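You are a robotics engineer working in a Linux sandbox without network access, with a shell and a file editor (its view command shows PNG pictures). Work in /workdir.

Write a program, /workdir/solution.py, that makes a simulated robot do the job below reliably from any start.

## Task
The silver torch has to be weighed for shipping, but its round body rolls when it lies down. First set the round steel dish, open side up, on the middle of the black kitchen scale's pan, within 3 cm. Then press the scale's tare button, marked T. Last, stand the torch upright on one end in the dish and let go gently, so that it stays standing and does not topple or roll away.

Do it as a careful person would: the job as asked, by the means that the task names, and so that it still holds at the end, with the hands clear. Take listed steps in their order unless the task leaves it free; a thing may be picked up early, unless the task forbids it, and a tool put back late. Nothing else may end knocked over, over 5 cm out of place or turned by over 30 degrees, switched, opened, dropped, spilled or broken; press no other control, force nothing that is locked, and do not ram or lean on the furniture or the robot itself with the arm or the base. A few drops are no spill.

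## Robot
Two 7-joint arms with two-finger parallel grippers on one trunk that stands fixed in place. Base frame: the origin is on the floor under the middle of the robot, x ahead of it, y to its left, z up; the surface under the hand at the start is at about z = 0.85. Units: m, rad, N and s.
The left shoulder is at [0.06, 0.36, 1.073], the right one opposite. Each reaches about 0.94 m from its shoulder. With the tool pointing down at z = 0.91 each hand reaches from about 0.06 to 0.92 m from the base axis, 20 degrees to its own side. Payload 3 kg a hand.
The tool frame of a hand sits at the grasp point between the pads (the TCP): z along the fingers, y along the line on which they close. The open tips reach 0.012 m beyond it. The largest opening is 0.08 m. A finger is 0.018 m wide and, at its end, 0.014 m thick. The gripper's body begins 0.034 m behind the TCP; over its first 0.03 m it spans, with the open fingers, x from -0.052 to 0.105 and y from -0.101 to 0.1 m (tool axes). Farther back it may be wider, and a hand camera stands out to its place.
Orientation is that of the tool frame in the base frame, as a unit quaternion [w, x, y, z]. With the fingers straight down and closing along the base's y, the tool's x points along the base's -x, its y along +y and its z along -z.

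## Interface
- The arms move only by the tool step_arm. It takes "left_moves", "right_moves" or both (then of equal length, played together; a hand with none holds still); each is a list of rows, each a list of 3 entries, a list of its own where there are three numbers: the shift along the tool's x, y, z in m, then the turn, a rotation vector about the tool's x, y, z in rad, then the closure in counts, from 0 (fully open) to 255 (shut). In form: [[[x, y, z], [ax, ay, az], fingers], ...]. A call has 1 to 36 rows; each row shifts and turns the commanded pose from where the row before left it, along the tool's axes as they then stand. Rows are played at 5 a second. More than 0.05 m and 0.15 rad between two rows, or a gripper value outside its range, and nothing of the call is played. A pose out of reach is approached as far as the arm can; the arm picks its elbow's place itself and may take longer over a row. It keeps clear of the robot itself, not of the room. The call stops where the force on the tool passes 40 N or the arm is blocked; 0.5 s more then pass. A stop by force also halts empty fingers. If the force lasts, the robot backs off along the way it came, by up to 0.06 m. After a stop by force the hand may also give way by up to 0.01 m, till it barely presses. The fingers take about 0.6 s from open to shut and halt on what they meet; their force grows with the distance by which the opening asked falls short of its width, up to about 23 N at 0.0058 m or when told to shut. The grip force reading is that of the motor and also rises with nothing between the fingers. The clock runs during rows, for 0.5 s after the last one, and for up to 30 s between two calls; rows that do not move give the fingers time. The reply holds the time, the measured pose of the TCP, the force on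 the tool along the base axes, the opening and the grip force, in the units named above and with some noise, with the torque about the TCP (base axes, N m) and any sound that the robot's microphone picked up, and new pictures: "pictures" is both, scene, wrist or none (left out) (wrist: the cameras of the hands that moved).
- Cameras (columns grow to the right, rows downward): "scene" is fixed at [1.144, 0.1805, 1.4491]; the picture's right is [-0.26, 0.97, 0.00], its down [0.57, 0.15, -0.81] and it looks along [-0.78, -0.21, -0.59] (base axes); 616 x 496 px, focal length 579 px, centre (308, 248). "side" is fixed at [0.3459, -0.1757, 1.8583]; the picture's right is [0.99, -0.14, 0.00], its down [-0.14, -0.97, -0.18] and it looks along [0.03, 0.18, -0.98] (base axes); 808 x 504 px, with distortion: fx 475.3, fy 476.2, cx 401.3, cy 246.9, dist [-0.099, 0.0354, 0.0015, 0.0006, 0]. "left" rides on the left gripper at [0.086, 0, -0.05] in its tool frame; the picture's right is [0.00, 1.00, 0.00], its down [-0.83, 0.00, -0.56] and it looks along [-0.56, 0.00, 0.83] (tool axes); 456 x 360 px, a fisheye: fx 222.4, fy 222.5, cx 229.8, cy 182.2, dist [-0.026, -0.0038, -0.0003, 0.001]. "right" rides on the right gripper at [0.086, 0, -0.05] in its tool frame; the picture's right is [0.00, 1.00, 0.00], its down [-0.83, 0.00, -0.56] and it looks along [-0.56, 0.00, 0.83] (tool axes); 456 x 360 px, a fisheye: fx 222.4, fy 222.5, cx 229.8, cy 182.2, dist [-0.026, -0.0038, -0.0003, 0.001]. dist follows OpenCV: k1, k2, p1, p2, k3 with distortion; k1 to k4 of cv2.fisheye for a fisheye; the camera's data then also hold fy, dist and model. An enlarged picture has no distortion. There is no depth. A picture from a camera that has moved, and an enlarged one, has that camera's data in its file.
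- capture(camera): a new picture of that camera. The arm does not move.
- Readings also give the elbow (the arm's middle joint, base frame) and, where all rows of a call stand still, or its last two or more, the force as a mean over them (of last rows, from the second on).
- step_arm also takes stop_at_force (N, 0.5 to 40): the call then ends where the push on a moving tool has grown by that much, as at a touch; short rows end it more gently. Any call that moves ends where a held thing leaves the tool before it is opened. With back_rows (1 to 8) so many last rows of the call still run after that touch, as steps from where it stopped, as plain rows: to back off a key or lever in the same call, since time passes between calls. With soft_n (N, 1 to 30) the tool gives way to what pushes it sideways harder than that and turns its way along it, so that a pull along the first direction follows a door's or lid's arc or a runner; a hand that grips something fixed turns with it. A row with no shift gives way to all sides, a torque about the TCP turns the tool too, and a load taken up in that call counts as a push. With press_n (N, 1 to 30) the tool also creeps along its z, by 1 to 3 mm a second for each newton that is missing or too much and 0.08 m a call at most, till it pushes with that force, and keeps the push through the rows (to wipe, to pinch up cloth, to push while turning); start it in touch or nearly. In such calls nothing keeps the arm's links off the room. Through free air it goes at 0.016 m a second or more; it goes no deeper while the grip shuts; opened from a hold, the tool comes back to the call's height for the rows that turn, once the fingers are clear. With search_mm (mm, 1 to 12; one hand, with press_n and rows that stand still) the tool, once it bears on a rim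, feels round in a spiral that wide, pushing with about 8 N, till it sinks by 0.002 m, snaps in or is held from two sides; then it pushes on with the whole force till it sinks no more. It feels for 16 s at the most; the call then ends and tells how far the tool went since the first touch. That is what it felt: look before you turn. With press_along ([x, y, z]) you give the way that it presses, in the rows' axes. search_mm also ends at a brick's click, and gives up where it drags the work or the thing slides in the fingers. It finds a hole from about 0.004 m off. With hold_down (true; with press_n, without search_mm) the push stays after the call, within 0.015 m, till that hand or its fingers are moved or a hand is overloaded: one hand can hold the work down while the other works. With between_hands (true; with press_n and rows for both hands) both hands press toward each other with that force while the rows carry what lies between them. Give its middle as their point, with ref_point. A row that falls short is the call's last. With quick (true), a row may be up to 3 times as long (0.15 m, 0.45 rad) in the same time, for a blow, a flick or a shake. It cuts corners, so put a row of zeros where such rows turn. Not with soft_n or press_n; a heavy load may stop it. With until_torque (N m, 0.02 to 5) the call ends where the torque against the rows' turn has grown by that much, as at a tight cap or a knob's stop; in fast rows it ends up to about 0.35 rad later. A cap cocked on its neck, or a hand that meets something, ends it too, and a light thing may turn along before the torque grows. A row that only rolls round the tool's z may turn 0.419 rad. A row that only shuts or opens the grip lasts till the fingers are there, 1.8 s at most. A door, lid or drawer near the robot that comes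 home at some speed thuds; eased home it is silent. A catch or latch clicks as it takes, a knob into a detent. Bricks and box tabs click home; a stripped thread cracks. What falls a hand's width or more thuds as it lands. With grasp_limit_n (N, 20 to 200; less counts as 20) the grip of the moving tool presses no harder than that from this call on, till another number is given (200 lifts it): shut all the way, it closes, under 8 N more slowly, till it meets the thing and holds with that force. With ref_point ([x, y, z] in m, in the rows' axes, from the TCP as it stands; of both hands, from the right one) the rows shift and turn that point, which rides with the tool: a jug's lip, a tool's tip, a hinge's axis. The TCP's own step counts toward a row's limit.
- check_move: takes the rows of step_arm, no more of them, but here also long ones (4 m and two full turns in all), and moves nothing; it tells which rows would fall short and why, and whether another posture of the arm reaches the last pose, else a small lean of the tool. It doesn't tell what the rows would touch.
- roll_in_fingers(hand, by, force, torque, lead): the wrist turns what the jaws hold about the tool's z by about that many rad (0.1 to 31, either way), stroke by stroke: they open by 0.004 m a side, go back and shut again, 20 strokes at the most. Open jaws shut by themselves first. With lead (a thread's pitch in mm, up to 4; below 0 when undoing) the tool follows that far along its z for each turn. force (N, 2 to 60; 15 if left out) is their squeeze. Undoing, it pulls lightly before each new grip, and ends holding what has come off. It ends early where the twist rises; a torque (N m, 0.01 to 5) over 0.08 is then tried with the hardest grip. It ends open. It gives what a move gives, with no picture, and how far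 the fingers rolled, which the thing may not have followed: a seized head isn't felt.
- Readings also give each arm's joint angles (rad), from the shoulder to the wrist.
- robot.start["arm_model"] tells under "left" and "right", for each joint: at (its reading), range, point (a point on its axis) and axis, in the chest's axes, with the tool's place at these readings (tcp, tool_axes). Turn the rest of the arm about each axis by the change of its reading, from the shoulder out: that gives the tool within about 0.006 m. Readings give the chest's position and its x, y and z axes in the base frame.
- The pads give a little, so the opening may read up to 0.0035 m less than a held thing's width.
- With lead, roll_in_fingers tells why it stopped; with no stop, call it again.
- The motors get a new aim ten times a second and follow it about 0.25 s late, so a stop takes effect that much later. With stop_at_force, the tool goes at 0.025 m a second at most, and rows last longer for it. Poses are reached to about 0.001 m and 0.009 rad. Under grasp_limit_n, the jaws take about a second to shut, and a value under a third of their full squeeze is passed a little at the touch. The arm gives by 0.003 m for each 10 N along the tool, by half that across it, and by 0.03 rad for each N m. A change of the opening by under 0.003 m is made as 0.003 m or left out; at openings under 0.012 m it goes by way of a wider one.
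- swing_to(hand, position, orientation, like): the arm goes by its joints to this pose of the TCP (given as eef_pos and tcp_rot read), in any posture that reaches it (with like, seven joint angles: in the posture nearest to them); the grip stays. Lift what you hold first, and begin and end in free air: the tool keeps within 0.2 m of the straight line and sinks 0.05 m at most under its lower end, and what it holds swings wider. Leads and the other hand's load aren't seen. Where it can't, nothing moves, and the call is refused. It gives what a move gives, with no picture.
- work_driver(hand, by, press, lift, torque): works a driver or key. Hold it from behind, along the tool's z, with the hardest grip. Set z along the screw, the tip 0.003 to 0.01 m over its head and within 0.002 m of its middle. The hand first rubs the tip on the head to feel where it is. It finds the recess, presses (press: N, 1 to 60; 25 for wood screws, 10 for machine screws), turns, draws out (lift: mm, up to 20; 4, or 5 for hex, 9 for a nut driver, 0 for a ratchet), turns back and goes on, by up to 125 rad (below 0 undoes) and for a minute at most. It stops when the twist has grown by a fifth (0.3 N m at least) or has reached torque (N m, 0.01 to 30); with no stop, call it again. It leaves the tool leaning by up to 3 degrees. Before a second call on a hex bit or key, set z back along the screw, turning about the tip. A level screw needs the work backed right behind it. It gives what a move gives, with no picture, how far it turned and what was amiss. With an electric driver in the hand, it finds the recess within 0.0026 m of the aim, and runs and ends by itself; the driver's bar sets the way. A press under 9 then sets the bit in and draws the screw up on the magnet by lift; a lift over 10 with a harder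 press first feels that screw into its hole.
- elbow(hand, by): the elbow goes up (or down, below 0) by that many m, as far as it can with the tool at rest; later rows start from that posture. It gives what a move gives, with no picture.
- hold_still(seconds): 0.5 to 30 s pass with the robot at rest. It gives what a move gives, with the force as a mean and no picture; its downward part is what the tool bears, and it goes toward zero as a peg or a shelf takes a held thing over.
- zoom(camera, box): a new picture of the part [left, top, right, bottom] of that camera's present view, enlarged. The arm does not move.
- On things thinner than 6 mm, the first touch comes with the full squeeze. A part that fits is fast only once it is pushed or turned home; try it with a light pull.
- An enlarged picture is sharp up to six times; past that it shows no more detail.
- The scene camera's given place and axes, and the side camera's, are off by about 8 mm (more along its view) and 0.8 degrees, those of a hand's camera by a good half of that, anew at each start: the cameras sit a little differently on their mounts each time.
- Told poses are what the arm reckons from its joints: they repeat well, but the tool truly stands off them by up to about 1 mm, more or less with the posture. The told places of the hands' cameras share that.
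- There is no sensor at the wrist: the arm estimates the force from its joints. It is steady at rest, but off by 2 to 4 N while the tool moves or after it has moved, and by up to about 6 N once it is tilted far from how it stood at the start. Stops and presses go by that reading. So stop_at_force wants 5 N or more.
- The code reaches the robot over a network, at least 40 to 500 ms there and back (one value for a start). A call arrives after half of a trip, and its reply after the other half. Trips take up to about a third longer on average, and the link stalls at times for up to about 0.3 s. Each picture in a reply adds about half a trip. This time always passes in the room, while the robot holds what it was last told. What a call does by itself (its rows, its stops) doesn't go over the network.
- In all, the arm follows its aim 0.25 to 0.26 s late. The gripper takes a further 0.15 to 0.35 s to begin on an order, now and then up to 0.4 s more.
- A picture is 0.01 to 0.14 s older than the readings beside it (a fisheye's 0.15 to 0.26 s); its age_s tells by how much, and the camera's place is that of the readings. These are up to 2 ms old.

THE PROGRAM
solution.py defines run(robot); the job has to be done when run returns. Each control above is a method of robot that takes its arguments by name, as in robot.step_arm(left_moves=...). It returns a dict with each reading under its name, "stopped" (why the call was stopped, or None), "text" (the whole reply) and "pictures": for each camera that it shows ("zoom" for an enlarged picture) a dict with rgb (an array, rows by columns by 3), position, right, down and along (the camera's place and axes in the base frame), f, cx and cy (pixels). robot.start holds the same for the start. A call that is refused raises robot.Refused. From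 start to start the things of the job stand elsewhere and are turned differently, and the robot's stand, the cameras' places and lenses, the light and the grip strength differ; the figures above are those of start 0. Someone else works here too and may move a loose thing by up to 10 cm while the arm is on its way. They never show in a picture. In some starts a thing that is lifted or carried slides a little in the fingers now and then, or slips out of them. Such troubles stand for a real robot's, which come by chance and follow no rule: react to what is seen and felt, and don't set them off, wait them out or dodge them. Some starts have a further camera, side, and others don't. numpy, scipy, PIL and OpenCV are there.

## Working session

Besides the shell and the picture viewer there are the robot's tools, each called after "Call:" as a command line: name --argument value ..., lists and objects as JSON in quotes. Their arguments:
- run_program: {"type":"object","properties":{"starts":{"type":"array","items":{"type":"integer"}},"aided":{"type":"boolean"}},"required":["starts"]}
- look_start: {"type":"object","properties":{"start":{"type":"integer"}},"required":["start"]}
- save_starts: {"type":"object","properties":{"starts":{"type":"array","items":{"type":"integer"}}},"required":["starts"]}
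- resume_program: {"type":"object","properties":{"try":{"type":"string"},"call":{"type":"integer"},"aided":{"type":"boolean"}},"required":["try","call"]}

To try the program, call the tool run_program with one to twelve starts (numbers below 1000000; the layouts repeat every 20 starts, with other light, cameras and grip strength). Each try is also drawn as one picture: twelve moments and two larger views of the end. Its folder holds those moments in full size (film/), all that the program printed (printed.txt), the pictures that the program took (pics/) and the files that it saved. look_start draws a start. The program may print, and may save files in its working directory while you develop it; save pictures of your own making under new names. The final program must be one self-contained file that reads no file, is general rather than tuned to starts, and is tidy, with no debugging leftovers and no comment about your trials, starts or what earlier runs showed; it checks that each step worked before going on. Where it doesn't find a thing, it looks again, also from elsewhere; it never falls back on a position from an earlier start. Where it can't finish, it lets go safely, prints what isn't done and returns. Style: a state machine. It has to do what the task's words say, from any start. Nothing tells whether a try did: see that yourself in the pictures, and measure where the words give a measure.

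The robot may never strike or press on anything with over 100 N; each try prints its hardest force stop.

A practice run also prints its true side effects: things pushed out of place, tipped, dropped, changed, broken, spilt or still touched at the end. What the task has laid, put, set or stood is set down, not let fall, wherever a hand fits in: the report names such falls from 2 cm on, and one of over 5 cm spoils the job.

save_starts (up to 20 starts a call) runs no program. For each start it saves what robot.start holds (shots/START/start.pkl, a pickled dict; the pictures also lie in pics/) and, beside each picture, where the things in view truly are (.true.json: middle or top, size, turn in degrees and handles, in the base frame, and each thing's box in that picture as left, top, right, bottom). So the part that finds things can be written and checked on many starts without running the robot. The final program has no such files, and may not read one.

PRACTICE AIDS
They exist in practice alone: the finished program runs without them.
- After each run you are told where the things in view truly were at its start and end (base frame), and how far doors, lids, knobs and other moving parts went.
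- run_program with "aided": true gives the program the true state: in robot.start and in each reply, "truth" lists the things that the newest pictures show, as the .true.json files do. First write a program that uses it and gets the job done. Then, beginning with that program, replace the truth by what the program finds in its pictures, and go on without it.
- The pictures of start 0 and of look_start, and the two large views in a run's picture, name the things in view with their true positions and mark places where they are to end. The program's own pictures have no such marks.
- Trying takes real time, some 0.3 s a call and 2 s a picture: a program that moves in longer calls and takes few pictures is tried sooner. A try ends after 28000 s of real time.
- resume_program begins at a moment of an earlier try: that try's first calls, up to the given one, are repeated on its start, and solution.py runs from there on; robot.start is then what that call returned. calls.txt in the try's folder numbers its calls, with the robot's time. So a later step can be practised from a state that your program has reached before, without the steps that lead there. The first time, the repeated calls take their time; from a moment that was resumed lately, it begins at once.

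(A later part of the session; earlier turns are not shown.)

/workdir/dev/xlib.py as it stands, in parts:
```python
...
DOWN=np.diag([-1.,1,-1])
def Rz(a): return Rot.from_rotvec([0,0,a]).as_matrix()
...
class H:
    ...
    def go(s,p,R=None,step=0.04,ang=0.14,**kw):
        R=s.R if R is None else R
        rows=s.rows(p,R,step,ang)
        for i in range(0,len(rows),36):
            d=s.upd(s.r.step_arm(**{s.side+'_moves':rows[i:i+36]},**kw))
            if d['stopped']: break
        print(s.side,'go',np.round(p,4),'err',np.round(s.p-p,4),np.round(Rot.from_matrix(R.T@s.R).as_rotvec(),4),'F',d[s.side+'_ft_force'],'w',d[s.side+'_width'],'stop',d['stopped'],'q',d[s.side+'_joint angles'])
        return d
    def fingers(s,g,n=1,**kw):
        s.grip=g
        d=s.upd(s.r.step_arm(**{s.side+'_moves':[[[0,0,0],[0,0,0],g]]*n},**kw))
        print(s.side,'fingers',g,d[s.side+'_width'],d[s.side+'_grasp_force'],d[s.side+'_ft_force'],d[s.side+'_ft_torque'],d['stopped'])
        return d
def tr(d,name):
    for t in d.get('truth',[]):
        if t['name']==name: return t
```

View /workdir/dev/m1.png

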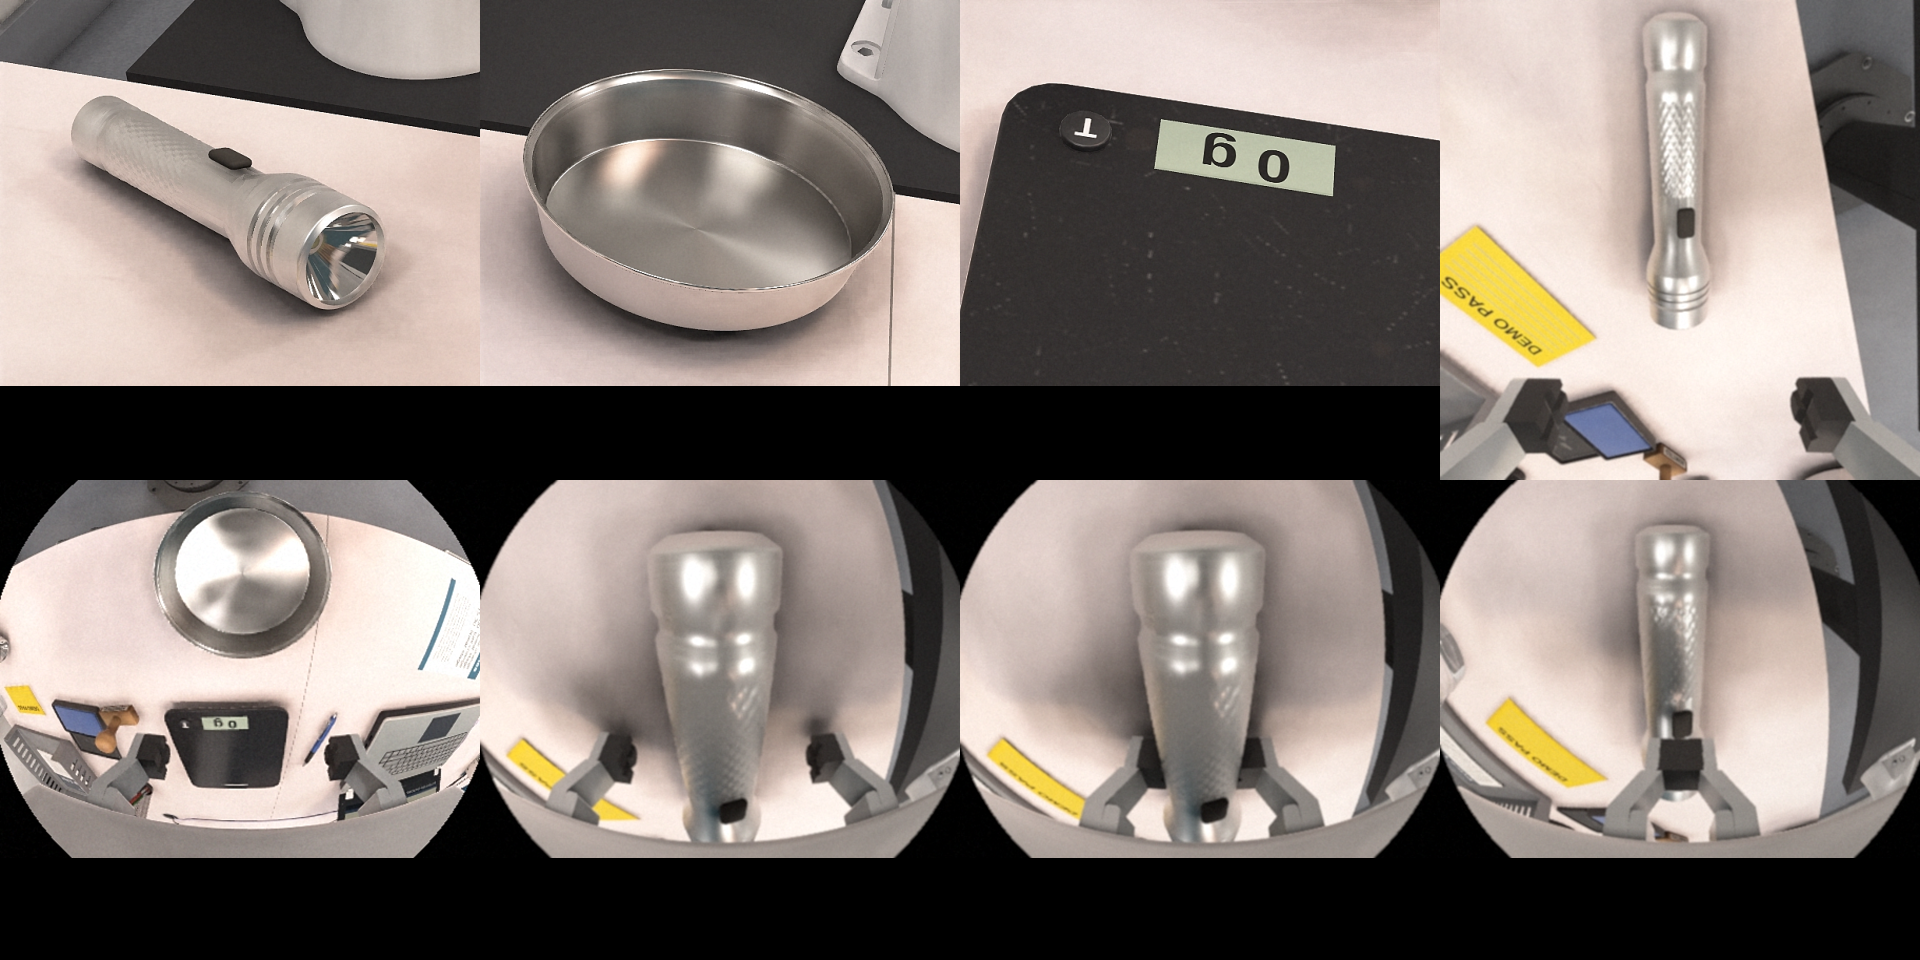

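```bash
cd /workdir; cat > solution.py <<'E'
import sys; sys.path.insert(0,'/workdir/dev')
from xlib import *
def brief(d,n):
    t=tr(d,n); print('   truth',n, t and (t['centre'],t['yaw'],t['tilt'],t['foot_top_z']))
def run(robot):
    s=robot.start
    L=H(robot,'left'); R=H(robot,'right')
    dish=np.array(tr(s,'steel parts dish')['centre']); to=tr(s,'torch'); 
    sc=np.array(tr(s,'kitchen scale pan')['top']); bt=np.array(tr(s,'kitchen scale tare button')['centre'])
    for k in range(3):
        tc=np.array(to['centre']); yaw=np.radians(to['yaw'])
        Rt=Rz(yaw)@DOWN
        d=R.go(tc+[0,0,0.08],Rt,pictures='wrist'); brief(d,'torch'); to=tr(d,'torch') or to
        tc=np.array(to['centre']); yaw=np.radians(to['yaw']);Rt=Rz(yaw)@DOWN
        R.go(tc+[0,0,0.04],Rt)
        R.go(tc+[0,0,-0.004],Rt,step=0.01,stop_at_force=8)
        R.fingers(255)
        d=R.go(tc+[0,0,0.05],Rt,step=0.01,pictures='wrist'); brief(d,'torch')
        if d['right_width']>0.01:
            d=R.go(tc+[0,0,0.08],Rt,step=0.01,pictures='wrist'); brief(d,'torch')
            R.go(tc+[0,0,-0.003],Rt,step=0.01)
        R.fingers(0)
        d=R.go(tc+[0,0,0.1],Rt,step=0.02,pictures='wrist');brief(d,'torch');to=tr(d,'torch') or to
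    # dish by its wall on the left side
    for k in range(2):
        g=dish+[0,0.069,0.004]
        L.grip=130
        d=L.go(g+[0,0,0.08],DOWN,pictures='wrist'); brief(d,'steel parts dish')
        dish=np.array(tr(d,'steel parts dish')['centre']);g=dish+[0,0.069,0.008]
        L.go(g+[0,0,0.04],DOWN)
        L.go(g,DOWN,step=0.005,stop_at_force=8)
        d=L.fingers(255,pictures='wrist'); brief(d,'steel parts dish')
        d=L.go(g+[0,0,0.05],DOWN,step=0.01,pictures='both'); brief(d,'steel parts dish')
        if d['stopped'] is None: break
        L.fingers(130)
        dish=np.array(tr(d,'steel parts dish')['centre'])
    g2=sc+[0,0.069,0.029]
    d=L.go(g2+[0,0,0.03],DOWN,step=0.02,pictures='wrist');brief(d,'steel parts dish')
    d=L.go(g2+[0,0,-0.005],DOWN,step=0.002,stop_at_force=5,pictures='wrist');brief(d,'steel parts dish')
    L.fingers(130)
    d=L.go(g2+[-0.05,0,0.12],DOWN,step=0.02,pictures='both');brief(d,'steel parts dish')
E
```

```text
(no output)
```

Call:
run_program --starts '[0,4,9]' --aided true

```text
start 0: the program ran to its end; ended at 66 s after 36 calls; force stops 0; side effects: scale was pushed out of place; picture: runs/003_start0/film.png
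truly, at the start (base frame, m): steel parts dish middle [0.385, 0.198, 0.871], turned 73.0 degrees; kitchen scale pan top [0.678, 0.181, 0.868], turned -87.0 degrees; kitchen scale tare button middle [0.577, 0.12, 0.869], slid to -0.0 (shut 0.0, open 0.002); torch middle [0.412, -0.292, 0.872], turned 64.0 degrees; parts dish top [0.385, 0.198, 0.864], turned 73.0 degrees; lid middle [0.59, -0.41, 1.06], turned -70.0 degrees; index card middle [0.58, -0.27, 0.851], turned -85.0 degrees; ink pad middle [0.64, -0.09, 0.858], turned -94.0 degrees; pen middle [0.64, 0.32, 0.855], turned -10.0 degrees; rubber stamp middle [0.58, 0.01, 0.889], turned -82.0 degrees; water bottle middle [0.59, -0.41, 0.956], turned -70.0 degrees; kitchen scale middle [0.66, 0.18, 0.859], turned -87.0 degrees; grey laptop right key middle [0.675, 0.473, 0.873], slid to -0.0 (shut 0.0, open 0.002); grey laptop down key middle [0.675, 0.491, 0.873], slid to -0.0 (shut 0.0, open 0.002); grey laptop end key middle [0.693, 0.473, 0.873], slid to -0.0 (shut 0.0, open 0.002); pencil middle [0.823, -0.067, 0.927], turned -90.0 degrees
truly, at the end (base frame, m): steel parts dish middle [0.676, 0.193, 0.889], turned 75.0 degrees; kitchen scale pan top [0.74, 0.175, 0.868], turned -84.0 degrees; kitchen scale tare button middle [0.642, 0.11, 0.869], slid to -0.0 (shut 0.0, open 0.002); torch middle [0.411, -0.296, 0.872], turned 65.0 degrees; parts dish top [0.676, 0.193, 0.882], turned 75.0 degrees; pen middle [0.64, 0.32, 0.855], turned -10.0 degrees; kitchen scale middle [0.722, 0.173, 0.859], turned -84.0 degrees; index card middle [0.58, -0.27, 0.851], turned -85.0 degrees; water bottle middle [0.59, -0.41, 0.956], turned -70.0 degrees; lid middle [0.59, -0.41, 1.06], turned -70.0 degrees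; grey laptop right key middle [0.675, 0.473, 0.873], slid to -0.0 (shut 0.0, open 0.002); rubber stamp middle [0.58, 0.01, 0.889], turned -82.0 degrees; grey laptop end key middle [0.693, 0.473, 0.873], slid to -0.0 (shut 0.0, open 0.002); grey laptop pgdn key middle [0.71, 0.473, 0.873], slid to -0.0 (shut 0.0, open 0.002); grey laptop pgup key middle [0.728, 0.473, 0.873], slid to -0.0 (shut 0.0, open 0.002); grey laptop down key middle [0.675, 0.491, 0.873], slid to -0.0 (shut 0.0, open 0.002)
truly, parts that move: kitchen scale tare button slides from 0 (shut) to 2 (open) mm: -0 at the start, -0 to -0 on the way, -0 at the end; grey laptop right key slides from 0 (shut) to 2 (open) mm: -0 at the start, -0 to -0 on the way, -0 at the end; grey laptop down key slides from 0 (shut) to 2 (open) mm: -0 at the start, -0 to -0 on the way, -0 at the end; grey laptop end key slides from 0 (shut) to 2 (open) mm: -0 at the start, -0 to -0 on the way, -0 at the end; grey laptop up key slides from 0 (shut) to 2 (open) mm: -0 at the start, -0 to -0 on the way, -0 at the end; grey laptop pgdn key slides from 0 (shut) to 2 (open) mm: -0 at the start, -0 to -0 on the way, -0 at the end; grey laptop pgup key slides from 0 (shut) to 2 (open) mm: -0 at the start, -0 to -0 on the way, -0 at the end; grey laptop home key slides from 0 (shut) to 2 (open) mm: -0 at the start, -0 to -0 on the way, -0 at the end
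94  0.869] err [ 0.0001 -0.0001  0.0523] [ 0.0028 -0.0006  0.007 ] F [-0.1, 1.4, -1.3] w 0.0 stop stopped in row 4 (right hand): the held thing left the tool; the commanded pose is now the measured one q [0.304, -0.302, -0.131, 2.843, -0.07, 0.597, -0.874]
right fingers 0 0.0796 0.0 [0.1, 2.0, -0.6] [-0.22, -0.37, 0.18] None
right go [ 0.412 -0.294  0.972] err [-0.0004  0.001   0.0007] [0.     0.     0.0015] F [0.2, 1.0, -0.4] w 0.0796 stop None q [0.3, -0.44, -0.12, 2.798, -0.073, 0.782, -0.873]
   truth torch ([0.411, -0.296, 0.872], 65.0, 0, [0.85, 0.894])
left go [0.385 0.267 0.955] err [-0.0003 -0.0003  0.0004] [ 0.     0.    -0.002] F [-0.3, 0.3, 1.8] w 0.0394 stop None q [0.136, -0.471, 0.164, 2.873, 0.108, 0.738, 0.202]
   truth steel parts dish ([0.385, 0.198, 0.871], 73.0, 0, [0.85, 0.892])
left go [0.385 0.267 0.919] err [0.0001 0.0004 0.0002] [ 0.     0.002 -0.002] F [-0.9, -0.3, 0.4] w 0.0394 stop None q [0.131, -0.361, 0.171, 2.902, 0.108, 0.599, 0.204]
left go [0.385 0.267 0.879] err [ 0.0003  0.0003 -0.0004] [ 0.     0.002 -0.002] F [-0.8, 0.6, 1.4] w 0.0394 stop None q [0.117, -0.215, 0.185, 2.918, 0.093, 0.438, 0.216]
left fingers 255 0.0085 23.3 [-3.8, 0.7, 4.1] [-0.5, -0.13, -0.4] None
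   truth steel parts dish ([0.386, 0.201, 0.871], 74.0, 0, [0.849, 0.893])
left go [0.385 0.267 0.929] err [0.0003 0.0004 0.0002] [-0.008 -0.002 -0.012] F [-1.1, 2.9, -2.2] w 0.0078 stop None q [0.127, -0.394, 0.176, 2.896, 0.099, 0.637, 0.222]
   truth steel parts dish ([0.39, 0.212, 0.887], 76.0, 26, [0.829, 0.946])
left go [0.678 0.25  0.927] err [ 0.     -0.0004  0.0014] [0.01 0.   0.01] F [-5.2, 2.0, 3.9] w 0.0037 stop None q [0.049, 0.405, 0.134, 1.904, -0.058, 0.834, 0.204]
   truth steel parts dish ([0.677, 0.186, 0.899], 74.0, 15, [0.853, 0.945])
left go [0.678 0.25  0.892] err [0.001  0.0003 0.0359] [0.024 0.    0.014] F [-4.3, 0.1, 1.4] w 0.0037 stop stopped in row 4 (left hand): the force on the tool changed by as much as was asked; the commanded pose now lies on the row's line, as far along as the tool got q [0.04, 0.408, 0.141, 1.904, -0.044, 0.831, 0.183]
   truth steel parts dish ([0.678, 0.186, 0.899], 74.0, 14, [0.853, 0.944])
left fingers 130 0.0391 0.0 [-1.5, 0.4, 0.5] [0.07, -0.02, -0.05] None
left go [0.628 0.25  1.017] err [-0.0015 -0.0047 -0.003 ] [-0.034 -0.004 -0.012] F [-0.3, 0.3, -0.9] w 0.0391 stop None q [0.073, 0.15, 0.14, 2.032, -0.066, 0.965, 0.262]
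   truth steel parts dish ([0.676, 0.193, 0.889], 75.0, 0, [0.868, 0.91])

start 4: the program ran to its end; ended at 60 s after 34 calls; force stops 0; side effects: none; picture: runs/003_start4/film.png
truly, at the start (base frame, m): steel parts dish middle [0.457, 0.1, 0.871], turned -131.0 degrees; kitchen scale pan top [0.728, 0.181, 0.868], turned -87.0 degrees; kitchen scale tare button middle [0.627, 0.12, 0.869], slid to -0.0 (shut 0.0, open 0.002); torch middle [0.483, -0.161, 0.872], turned -2.0 degrees; parts dish top [0.457, 0.1, 0.864], turned -131.0 degrees; lid middle [0.64, -0.41, 1.06], turned -70.0 degrees; water bottle middle [0.64, -0.41, 0.956], turned -70.0 degrees; pen middle [0.69, 0.32, 0.855], turned -10.0 degrees; index card middle [0.63, -0.27, 0.851], turned -85.0 degrees; grey laptop right key middle [0.725, 0.473, 0.873], slid to -0.0 (shut 0.0, open 0.002); demo flyer middle [0.485, 0.57, 0.85], its own corners [[0.401, 0.473, 0.85], [0.548, 0.458, 0.85], [0.57, 0.667, 0.85], [0.423, 0.682, 0.85]], 100% lying open; ink pad middle [0.69, -0.09, 0.858], turned -94.0 degrees; kitchen scale middle [0.71, 0.18, 0.859], turned -87.0 degrees; grey laptop down key middle [0.725, 0.491, 0.873], slid to -0.0 (shut 0.0, open 0.002); grey laptop end key middle [0.743, 0.473, 0.873], slid to -0.0 (shut 0.0, open 0.002); grey laptop up key middle [0.724, 0.509, 0.873], slid to -0.0 (shut 0.0, open 0.002)
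truly, at the end (base frame, m): steel parts dish middle [0.729, 0.196, 0.889], turned -129.0 degrees; kitchen scale pan top [0.728, 0.181, 0.868], turned -87.0 degrees; kitchen scale tare button middle [0.627, 0.12, 0.869], slid to -0.0 (shut 0.0, open 0.002); torch middle [0.478, -0.154, 0.872], turned -2.0 degrees; parts dish top [0.729, 0.196, 0.882], turned -129.0 degrees; kitchen scale middle [0.71, 0.18, 0.859], turned -87.0 degrees; pen middle [0.69, 0.32, 0.855], turned -10.0 degrees; index card middle [0.63, -0.27, 0.851], turned -85.0 degrees; ink pad middle [0.69, -0.09, 0.858], turned -94.0 degrees; rubber stamp middle [0.63, 0.01, 0.889], turned -82.0 degrees; grey laptop right key middle [0.725, 0.473, 0.873], slid to -0.0 (shut 0.0, open 0.002); grey laptop end key middle [0.743, 0.473, 0.873], slid to -0.0 (shut 0.0, open 0.002); grey laptop pgdn key middle [0.76, 0.473, 0.873], slid to -0.0 (shut 0.0, open 0.002); grey laptop pgup key middle [0.778, 0.473, 0.873], slid to -0.0 (shut 0.0, open 0.002); grey laptop down key middle [0.725, 0.491, 0.873], slid to -0.0 (shut 0.0, open 0.002); grey laptop home key middle [0.796, 0.474, 0.873], slid to -0.0 (shut 0.0, open 0.002)
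truly, parts that move: kitchen scale tare button slides from 0 (shut) to 2 (open) mm: -0 at the start, -0 to -0 on the way, -0 at the end; grey laptop right key slides from 0 (shut) to 2 (open) mm: -0 at the start, -0 to -0 on the way, -0 at the end; grey laptop down key slides from 0 (shut) to 2 (open) mm: -0 at the start, -0 to -0 on the way, -0 at the end; grey laptop end key slides from 0 (shut) to 2 (open) mm: -0 at the start, -0 to -0 on the way, -0 at the end; grey laptop up key slides from 0 (shut) to 2 (open) mm: -0 at the start, -0 to -0 on the way, -0 at the end; grey laptop pgdn key slides from 0 (shut) to 2 (open) mm: -0 at the start, -0 to -0 on the way, -0 at the end; grey laptop pgup key slides from 0 (shut) to 2 (open) mm: -0 at the start, -0 to -0 on the way, -0 at the end; grey laptop home key slides from 0 (shut) to 2 (open) mm: -0 at the start, -0 to -0 on the way, -0 at the end
.0016] F [-0.9, -0.5, -1.4] w 0.0 stop stopped in row 6 (right hand): the held thing left the tool; the commanded pose is now the measured one q [0.23, 0.017, 0.215, 2.501, -0.007, 0.623, 0.504]
   truth torch ([0.478, -0.154, 0.872], -2.0, 0, [0.85, 0.894])
right fingers 0 0.08 0.0 [-0.7, -0.4, -1.6] [-0.1, -0.07, -0.07] None
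right go [ 0.482 -0.159  0.972] err [-0.0005  0.     -0.0005] [0.     0.     0.0016] F [0.2, 0.2, -0.8] w 0.08 stop None q [0.232, -0.099, 0.213, 2.464, 0.03, 0.773, 0.478]
   truth torch ([0.478, -0.154, 0.872], -2.0, 0, [0.85, 0.894])
left go [0.457 0.169 0.955] err [-0.0008  0.      0.0003] [-0.004  0.002 -0.004] F [-0.3, 0.6, 0.6] w 0.039 stop None q [0.18, -0.143, 0.272, 2.562, 0.056, 0.723, 0.412]
   truth steel parts dish ([0.457, 0.1, 0.871], -131.0, 0, [0.85, 0.892])
left go [0.457 0.169 0.919] err [ 0.0002  0.0003 -0.0001] [ 0.006 -0.004  0.006] F [-0.9, 0.5, 0.6] w 0.039 stop None q [0.176, -0.059, 0.274, 2.59, 0.035, 0.604, 0.415]
left go [0.457 0.169 0.879] err [0.0012 0.0006 0.    ] [0.002 0.    0.002] F [0.0, 0.0, 1.4] w 0.039 stop None q [0.171, 0.052, 0.271, 2.595, -0.026, 0.496, 0.463]
left fingers 255 0.0084 21.0 [-2.3, 0.9, 3.9] [-0.37, -0.09, -0.19] None
   truth steel parts dish ([0.458, 0.103, 0.871], -130.0, 0, [0.85, 0.893])
left go [0.457 0.169 0.929] err [ 0.0006 -0.0007 -0.0006] [-0.016  0.004 -0.012] F [0.7, 0.1, -3.2] w 0.0028 stop None q [0.178, -0.075, 0.278, 2.573, 0.012, 0.653, 0.456]
   truth steel parts dish ([0.46, 0.108, 0.898], -130.0, 20, [0.843, 0.954])
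left go [0.728 0.25  0.927] err [ 0.0003 -0.0007  0.001 ] [0.012 0.004 0.008] F [-2.9, 1.0, 1.7] w 0.0028 stop None q [0.042, 0.548, 0.14, 1.676, -0.073, 0.927, 0.195]
   truth steel parts dish ([0.729, 0.188, 0.901], -131.0, 18, [0.849, 0.953])
left go [0.728 0.25  0.892] err [0.0011 0.0004 0.0348] [0.024 0.002 0.012] F [-0.7, 1.1, 2.0] w 0.0028 stop stopped in row 5 (left hand): the force on the tool changed by as much as was asked; the commanded pose now lies on the row's line, as far along as the tool got q [0.033, 0.55, 0.143, 1.677, -0.065, 0.92, 0.183]
   truth steel parts dish ([0.729, 0.188, 0.9], -131.0, 17, [0.85, 0.951])
left fingers 130 0.0388 0.1 [-1.4, 1.3, 0.8] [-0.1, -0.03, 0.01] None
left go [0.678 0.25  1.017] err [ 0.0004 -0.0049 -0.0029] [-0.034  0.004 -0.008] F [-0.3, -0.5, 0.5] w 0.0388 stop None q [0.065, 0.302, 0.14, 1.817, -0.084, 1.038, 0.25]
   truth steel parts dish ([0.729, 0.196, 0.889], -129.0, 0, [0.868, 0.91])

start 9: the program ran to its end; ended at 52 s after 32 calls; force stops 0; side effects: none; picture: runs/003_start9/film.png
truly, at the start (base frame, m): steel parts dish middle [0.411, 0.05, 0.871], turned -173.0 degrees; kitchen scale pan top [0.678, 0.131, 0.868], turned -87.0 degrees; kitchen scale tare button middle [0.577, 0.07, 0.869], slid to -0.0 (shut 0.0, open 0.002); torch middle [0.407, -0.14, 0.872], turned 46.0 degrees; parts dish top [0.411, 0.05, 0.864], turned -173.0 degrees; pen middle [0.64, 0.27, 0.855], turned -10.0 degrees; rubber stamp middle [0.58, -0.04, 0.889], turned -82.0 degrees; ink pad middle [0.64, -0.14, 0.858], turned -94.0 degrees; grey laptop right key middle [0.675, 0.423, 0.873], slid to -0.0 (shut 0.0, open 0.002); grey laptop end key middle [0.693, 0.423, 0.873], slid to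 -0.0 (shut 0.0, open 0.002); grey laptop down key middle [0.675, 0.441, 0.873], slid to -0.0 (shut 0.0, open 0.002); grey laptop pgdn key middle [0.71, 0.423, 0.873], slid to -0.0 (shut 0.0, open 0.002); kitchen scale middle [0.66, 0.13, 0.859], turned -87.0 degrees; grey laptop up key middle [0.674, 0.459, 0.873], slid to -0.0 (shut 0.0, open 0.002); grey laptop pgup key middle [0.728, 0.423, 0.873], slid to -0.0 (shut 0.0, open 0.002); index card middle [0.58, -0.32, 0.851], turned -85.0 degrees
truly, at the end (base frame, m): steel parts dish middle [0.675, 0.147, 0.889], turned -178.0 degrees; kitchen scale pan top [0.678, 0.131, 0.868], turned -87.0 degrees; kitchen scale tare button middle [0.577, 0.07, 0.869], slid to -0.0 (shut 0.0, open 0.002); torch middle [0.403, -0.147, 0.872], turned 43.0 degrees; parts dish top [0.675, 0.147, 0.882], turned -178.0 degrees; kitchen scale middle [0.66, 0.13, 0.859], turned -87.0 degrees; pen middle [0.64, 0.27, 0.855], turned -10.0 degrees; rubber stamp middle [0.58, -0.04, 0.889], turned -82.0 degrees; ink pad middle [0.64, -0.14, 0.858], turned -94.0 degrees; grey laptop right key middle [0.675, 0.423, 0.873], slid to -0.0 (shut 0.0, open 0.002); index card middle [0.58, -0.32, 0.851], turned -85.0 degrees; grey laptop end key middle [0.693, 0.423, 0.873], slid to -0.0 (shut 0.0, open 0.002); grey laptop pgdn key middle [0.71, 0.423, 0.873], slid to -0.0 (shut 0.0, open 0.002); grey laptop pgup key middle [0.728, 0.423, 0.873], slid to -0.0 (shut 0.0, open 0.002); grey laptop down key middle [0.675, 0.441, 0.873], slid to -0.0 (shut 0.0, open 0.002); grey laptop home key middle [0.746, 0.424, 0.873], slid to -0.0 (shut 0.0, open 0.002)
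truly, parts that move: kitchen scale tare button slides from 0 (shut) to 2 (open) mm: -0 at the start, -0 to -0 on the way, -0 at the end; grey laptop right key slides from 0 (shut) to 2 (open) mm: -0 at the start, -0 to -0 on the way, -0 at the end; grey laptop end key slides from 0 (shut) to 2 (open) mm: -0 at the start, -0 to -0 on the way, -0 at the end; grey laptop down key slides from 0 (shut) to 2 (open) mm: -0 at the start, -0 to -0 on the way, -0 at the end; grey laptop pgdn key slides from 0 (shut) to 2 (open) mm: -0 at the start, -0 to -0 on the way, -0 at the end; grey laptop up key slides from 0 (shut) to 2 (open) mm: -0 at the start, -0 to -0 on the way, -0 at the end; grey laptop pgup key slides from 0 (shut) to 2 (open) mm: -0 at the start, -0 to -0 on the way, -0 at the end; grey laptop home key slides from 0 (shut) to 2 (open) mm: -0 at the start, -0 to -0 on the way, -0 at the end
0.0 stop stopped in row 5 (right hand): the held thing left the tool; the commanded pose is now the measured one q [0.414, -0.12, 0.15, 2.697, 0.033, 0.564, -0.269]
   truth torch ([0.403, -0.147, 0.872], 43.0, 0, [0.85, 0.894])
right fingers 0 0.08 0.1 [-0.8, 0.7, -1.5] [-0.11, -0.03, -0.1] None
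right go [ 0.406 -0.144  0.972] err [-0.0005 -0.0003 -0.0005] [ 0.      0.     -0.0027] F [-1.5, 1.2, -0.7] w 0.08 stop None q [0.419, -0.274, 0.143, 2.653, 0.056, 0.761, -0.288]
   truth torch ([0.403, -0.147, 0.872], 43.0, 0, [0.85, 0.894])
left go [0.411 0.119 0.955] err [-0.0005 -0.      0.0001] [-0.002  0.002 -0.002] F [1.7, -0.7, 0.2] w 0.0391 stop None q [0.293, -0.19, 0.316, 2.609, 0.089, 0.716, 0.539]
   truth steel parts dish ([0.411, 0.05, 0.871], -173.0, 0, [0.85, 0.892])
left go [0.411 0.119 0.919] err [-0.0001 -0.      0.0011] [0.    0.002 0.   ] F [0.1, -0.7, 0.2] w 0.0391 stop None q [0.284, -0.101, 0.325, 2.63, 0.059, 0.609, 0.559]
left go [0.411 0.119 0.879] err [ 0.0007 -0.0004 -0.0009] [ 0.     0.002 -0.002] F [-0.5, -1.3, 0.7] w 0.0391 stop None q [0.274, 0.019, 0.325, 2.642, -0.01, 0.483, 0.609]
left fingers 255 0.0093 37.1 [2.9, -1.0, 3.5] [-0.92, 0.16, 0.04] None
   truth steel parts dish ([0.411, 0.052, 0.872], -174.0, 1, [0.849, 0.894])
left go [0.411 0.119 0.929] err [-0.0016 -0.0003 -0.0021] [-0.024  0.002  0.002] F [-0.1, -2.8, -3.6] w 0.0037 stop None q [0.284, -0.119, 0.33, 2.623, 0.031, 0.648, 0.585]
   truth steel parts dish ([0.406, 0.058, 0.896], -176.0, 21, [0.847, 0.945])
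left go [0.678 0.2   0.927] err [-0.0002 -0.0003  0.0014] [0.016 0.    0.002] F [-3.5, -1.0, 1.9] w 0.004 stop None q [0.103, 0.435, 0.161, 1.862, -0.068, 0.848, 0.291]
   truth steel parts dish ([0.671, 0.139, 0.901], -180.0, 18, [0.856, 0.946])
left go [0.678 0.2   0.892] err [-0.0002  0.001   0.0361] [ 0.022 -0.002  0.002] F [-0.3, -0.6, 1.5] w 0.0037 stop stopped in row 4 (left hand): the force on the tool changed by as much as was asked; the commanded pose now lies on the row's line, as far along as the tool got q [0.099, 0.433, 0.161, 1.866, -0.061, 0.841, 0.284]
   truth steel parts dish ([0.672, 0.139, 0.901], -178.0, 18, [0.856, 0.945])
left fingers 130 0.0387 0.1 [0.8, -0.8, 1.9] [-0.11, 0.08, -0.21] None
left go [0.628 0.2   1.017] err [ 0.001  -0.0045 -0.0017] [-0.03   0.002 -0.004] F [2.8, -1.3, -0.4] w 0.0387 stop None q [0.127, 0.195, 0.169, 1.967, -0.073, 0.995, 0.337]
   truth steel parts dish ([0.675, 0.147, 0.889], -178.0, 0, [0.868, 0.91])
```

```bash
cd /workdir; for s in 0 4 9; do echo == $s; grep -E "right fingers 255|truth torch|left the tool" runs/003_start$s/printed.txt | cut -c1-130; done; ls runs/003_start4/pics/*.png | tr '\n' ' '
```

```text
== 0
   truth torch ([0.412, -0.292, 0.872], 64.0, 0, [0.85, 0.894])
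right fingers 255 0.0292 23.1 [1.0, 0.6, 0.4] [0.02, -0.26, -0.02] None
   truth torch ([0.412, -0.292, 0.925], 64.0, 0, [0.903, 0.947])
   truth torch ([0.411, -0.292, 0.955], 64.0, 0, [0.933, 0.978])
   truth torch ([0.412, -0.293, 0.872], 64.0, 0, [0.85, 0.894])
   truth torch ([0.412, -0.293, 0.872], 64.0, 0, [0.85, 0.894])
right fingers 255 0.0292 23.0 [0.3, 0.8, 0.6] [-0.09, -0.15, 0.05] None
   truth torch ([0.412, -0.293, 0.927], 64.0, 0, [0.904, 0.949])
   truth torch ([0.411, -0.293, 0.957], 64.0, 0, [0.934, 0.979])
   truth torch ([0.412, -0.294, 0.872], 64.0, 0, [0.85, 0.894])
   truth torch ([0.412, -0.294, 0.872], 64.0, 0, [0.85, 0.894])
right fingers 255 0.0292 23.1 [-0.8, -0.1, -0.5] [0.17, -0.31, 0.03] None
   truth torch ([0.411, -0.294, 0.927], 64.0, 0, [0.904, 0.949])
   truth torch ([0.412, -0.294, 0.957], 64.0, 0, [0.934, 0.979])
right go [ 0.412 -0.294  0.869] err [ 0.0001 -0.0001  0.0523] [ 0.0028 -0.0006  0.007 ] F [-0.1, 1.4, -1.3] w 0.0 stop stopped in 
   truth torch ([0.411, -0.296, 0.872], 65.0, 0, [0.85, 0.894])
== 4
   truth torch ([0.483, -0.161, 0.872], -2.0, 0, [0.85, 0.894])
right fingers 255 0.0293 20.8 [-0.3, 0.0, 0.5] [-0.05, 0.05, 0.05] None
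   truth torch ([0.482, -0.159, 0.927], -3.0, 1, [0.904, 0.95])
   truth torch ([0.482, -0.16, 0.957], -2.0, 0, [0.934, 0.979])
   truth torch ([0.482, -0.16, 0.872], -2.0, 0, [0.85, 0.894])
   truth torch ([0.482, -0.16, 0.872], -2.0, 0, [0.85, 0.894])
right fingers 255 0.0293 20.9 [-0.5, -0.8, 0.5] [0.0, 0.0, -0.12] None
   truth torch ([0.482, -0.159, 0.927], -2.0, 0, [0.904, 0.949])
   truth torch ([0.483, -0.158, 0.957], -3.0, 0, [0.935, 0.98])
   truth torch ([0.482, -0.159, 0.872], -3.0, 0, [0.85, 0.894])
   truth torch ([0.482, -0.159, 0.872], -3.0, 0, [0.85, 0.894])
right fingers 255 0.0293 20.9 [-1.7, -0.7, 0.9] [-0.05, -0.11, -0.07] None
right go [ 0.482 -0.159  0.922] err [-0.0002  0.0002 -0.0045] [-0.0001 -0.002   0.0016] F [-0.9, -0.5, -1.4] w 0.0 stop stopped in
   truth torch ([0.478, -0.154, 0.872], -2.0, 0, [0.85, 0.894])
   truth torch ([0.478, -0.154, 0.872], -2.0, 0, [0.85, 0.894])
== 9
   truth torch ([0.407, -0.14, 0.872], 46.0, 0, [0.85, 0.894])
right fingers 255 0.0293 38.0 [0.8, 0.1, 1.0] [0.09, 0.05, -0.06] None
   truth torch ([0.407, -0.14, 0.926], 46.0, 0, [0.904, 0.948])
   truth torch ([0.407, -0.14, 0.956], 46.0, 0, [0.933, 0.978])
   truth torch ([0.407, -0.14, 0.872], 46.0, 0, [0.85, 0.894])
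   truth torch ([0.407, -0.14, 0.872], 46.0, 0, [0.85, 0.894])
right fingers 255 0.0291 37.9 [0.0, 0.0, -0.1] [0.11, 0.05, 0.04] None
right go [ 0.407 -0.14   0.922] err [-0.0004  0.0003 -0.0079] [ 0.0018  0.0008 -0.0027] F [-0.4, 0.6, -0.6] w 0.0 stop stopped in 
   truth torch ([0.406, -0.144, 0.872], 46.0, 0, [0.85, 0.894])
   truth torch ([0.406, -0.144, 0.872], 46.0, 0, [0.85, 0.894])
   truth torch ([0.406, -0.144, 0.872], 46.0, 0, [0.85, 0.894])
right fingers 255 0.0293 38.6 [-1.2, -0.7, 0.1] [0.04, -0.1, 0.02] None
right go [ 0.406 -0.144  0.922] err [-0.0001  0.     -0.0125] [ 0.0008 -0.0018 -0.0027] F [-0.7, 0.1, -1.5] w 0.0 stop stopped in 
   truth torch ([0.403, -0.147, 0.872], 43.0, 0, [0.85, 0.894])
   truth torch ([0.403, -0.147, 0.872], 43.0, 0, [0.85, 0.894])
runs/003_start4/pics/000_left.png runs/003_start4/pics/000_right.png runs/003_start4/pics/000_scene.png runs/003_start4/pics/000_side.png runs/003_start4/pics/001_right.png runs/003_start4/pics/006_right.png runs/003_start4/pics/007_right.png runs/003_start4/pics/011_right.png runs/003_start4/pics/012_right.png runs/003_start4/pics/017_right.png runs/003_start4/pics/019_right.png runs/003_start4/pics/023_right.png runs/003_start4/pics/024_right.png runs/003_start4/pics/029_right.png runs/003_start4/pics/031_right.png runs/003_start4/pics/033_left.png runs/003_start4/pics/037_left.png runs/003_start4/pics/038_left.png runs/003_start4/pics/038_scene.png runs/003_start4/pics/039_left.png runs/003_start4/pics/040_left.png runs/003_start4/pics/043_left.png runs/003_start4/pics/043_scene.png 
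```

```bash
cd /workdir; cat > solution.py <<'E'
import sys; sys.path.insert(0,'/workdir/dev')
from xlib import *
import io, contextlib
def brief(d,n):
    t=tr(d,n); return (t and (t['centre'],t['yaw'],t['tilt']))
def zoom_at(robot,cam,pic,P,half):
    v=np.array(P)-pic['position']; z=v@pic['along']
    u=pic['cx']+pic['f']*(v@pic['right'])/z; w=pic['cy']+pic['f']*(v@pic['down'])/z
    try: return robot.zoom(camera=cam,box=[int(u-half),int(w-half),int(u+half),int(w+half)])
    except Exception as e: print(e)
def run(robot):
    s=robot.start
    L=H(robot,'left'); R=H(robot,'right')
    to=tr(s,'torch'); log=[]
    zoom_at(robot,'scene',s['pictures']['scene'],R.p,50)
    robot.zoom(camera='right',box=[290,220,390,320])
    with contextlib.redirect_stdout(io.StringIO()):
      for k in range(10):
        tc=np.array(to['centre']); yaw=np.radians(to['yaw'])
        Rt=Rz(yaw)@DOWN
        dz=[-0.007,0.0,0.003][k%3]
        d=R.go(tc+[0,0,0.04],Rt,pictures='wrist' if k==0 else 'none')
        if k==0:
            to=tr(d,'torch'); tc=np.array(to['centre']); yaw=np.radians(to['yaw']);Rt=Rz(yaw)@DOWN;R.go(tc+[0,0,0.04],Rt)
        R.go(tc+[0,0,dz],Rt,step=0.01)
        d=R.fingers(255); w=d['right_width']; t0=d['time_s']
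        res='ok'
        for i,(p,st) in enumerate([([0,0,0.12],0.02),([-0.03,0.05,0.12],0.02),([0,0,0.12],0.02),([0,0,dz+0.001],0.02)]):
            d=R.go(tc+p,Rt,step=st)
            if d['right_width']<0.01: res=f"slip leg {i} z={R.p[2]-tc[2]:.3f} t={d['time_s']-t0:.1f} "+str([l for l in d['text'].split('\n') if 'sound' in l or 'thud' in l]); break
        R.fingers(0)
        d=R.go(tc+[0,0,0.08],Rt,step=0.02,pictures='wrist');to=tr(d,'torch') or to
        log.append((k,dz,w,d['time_s'],res,brief(d,'torch')))
    for l in log: print(l)
E
```

```text
(no output)
```

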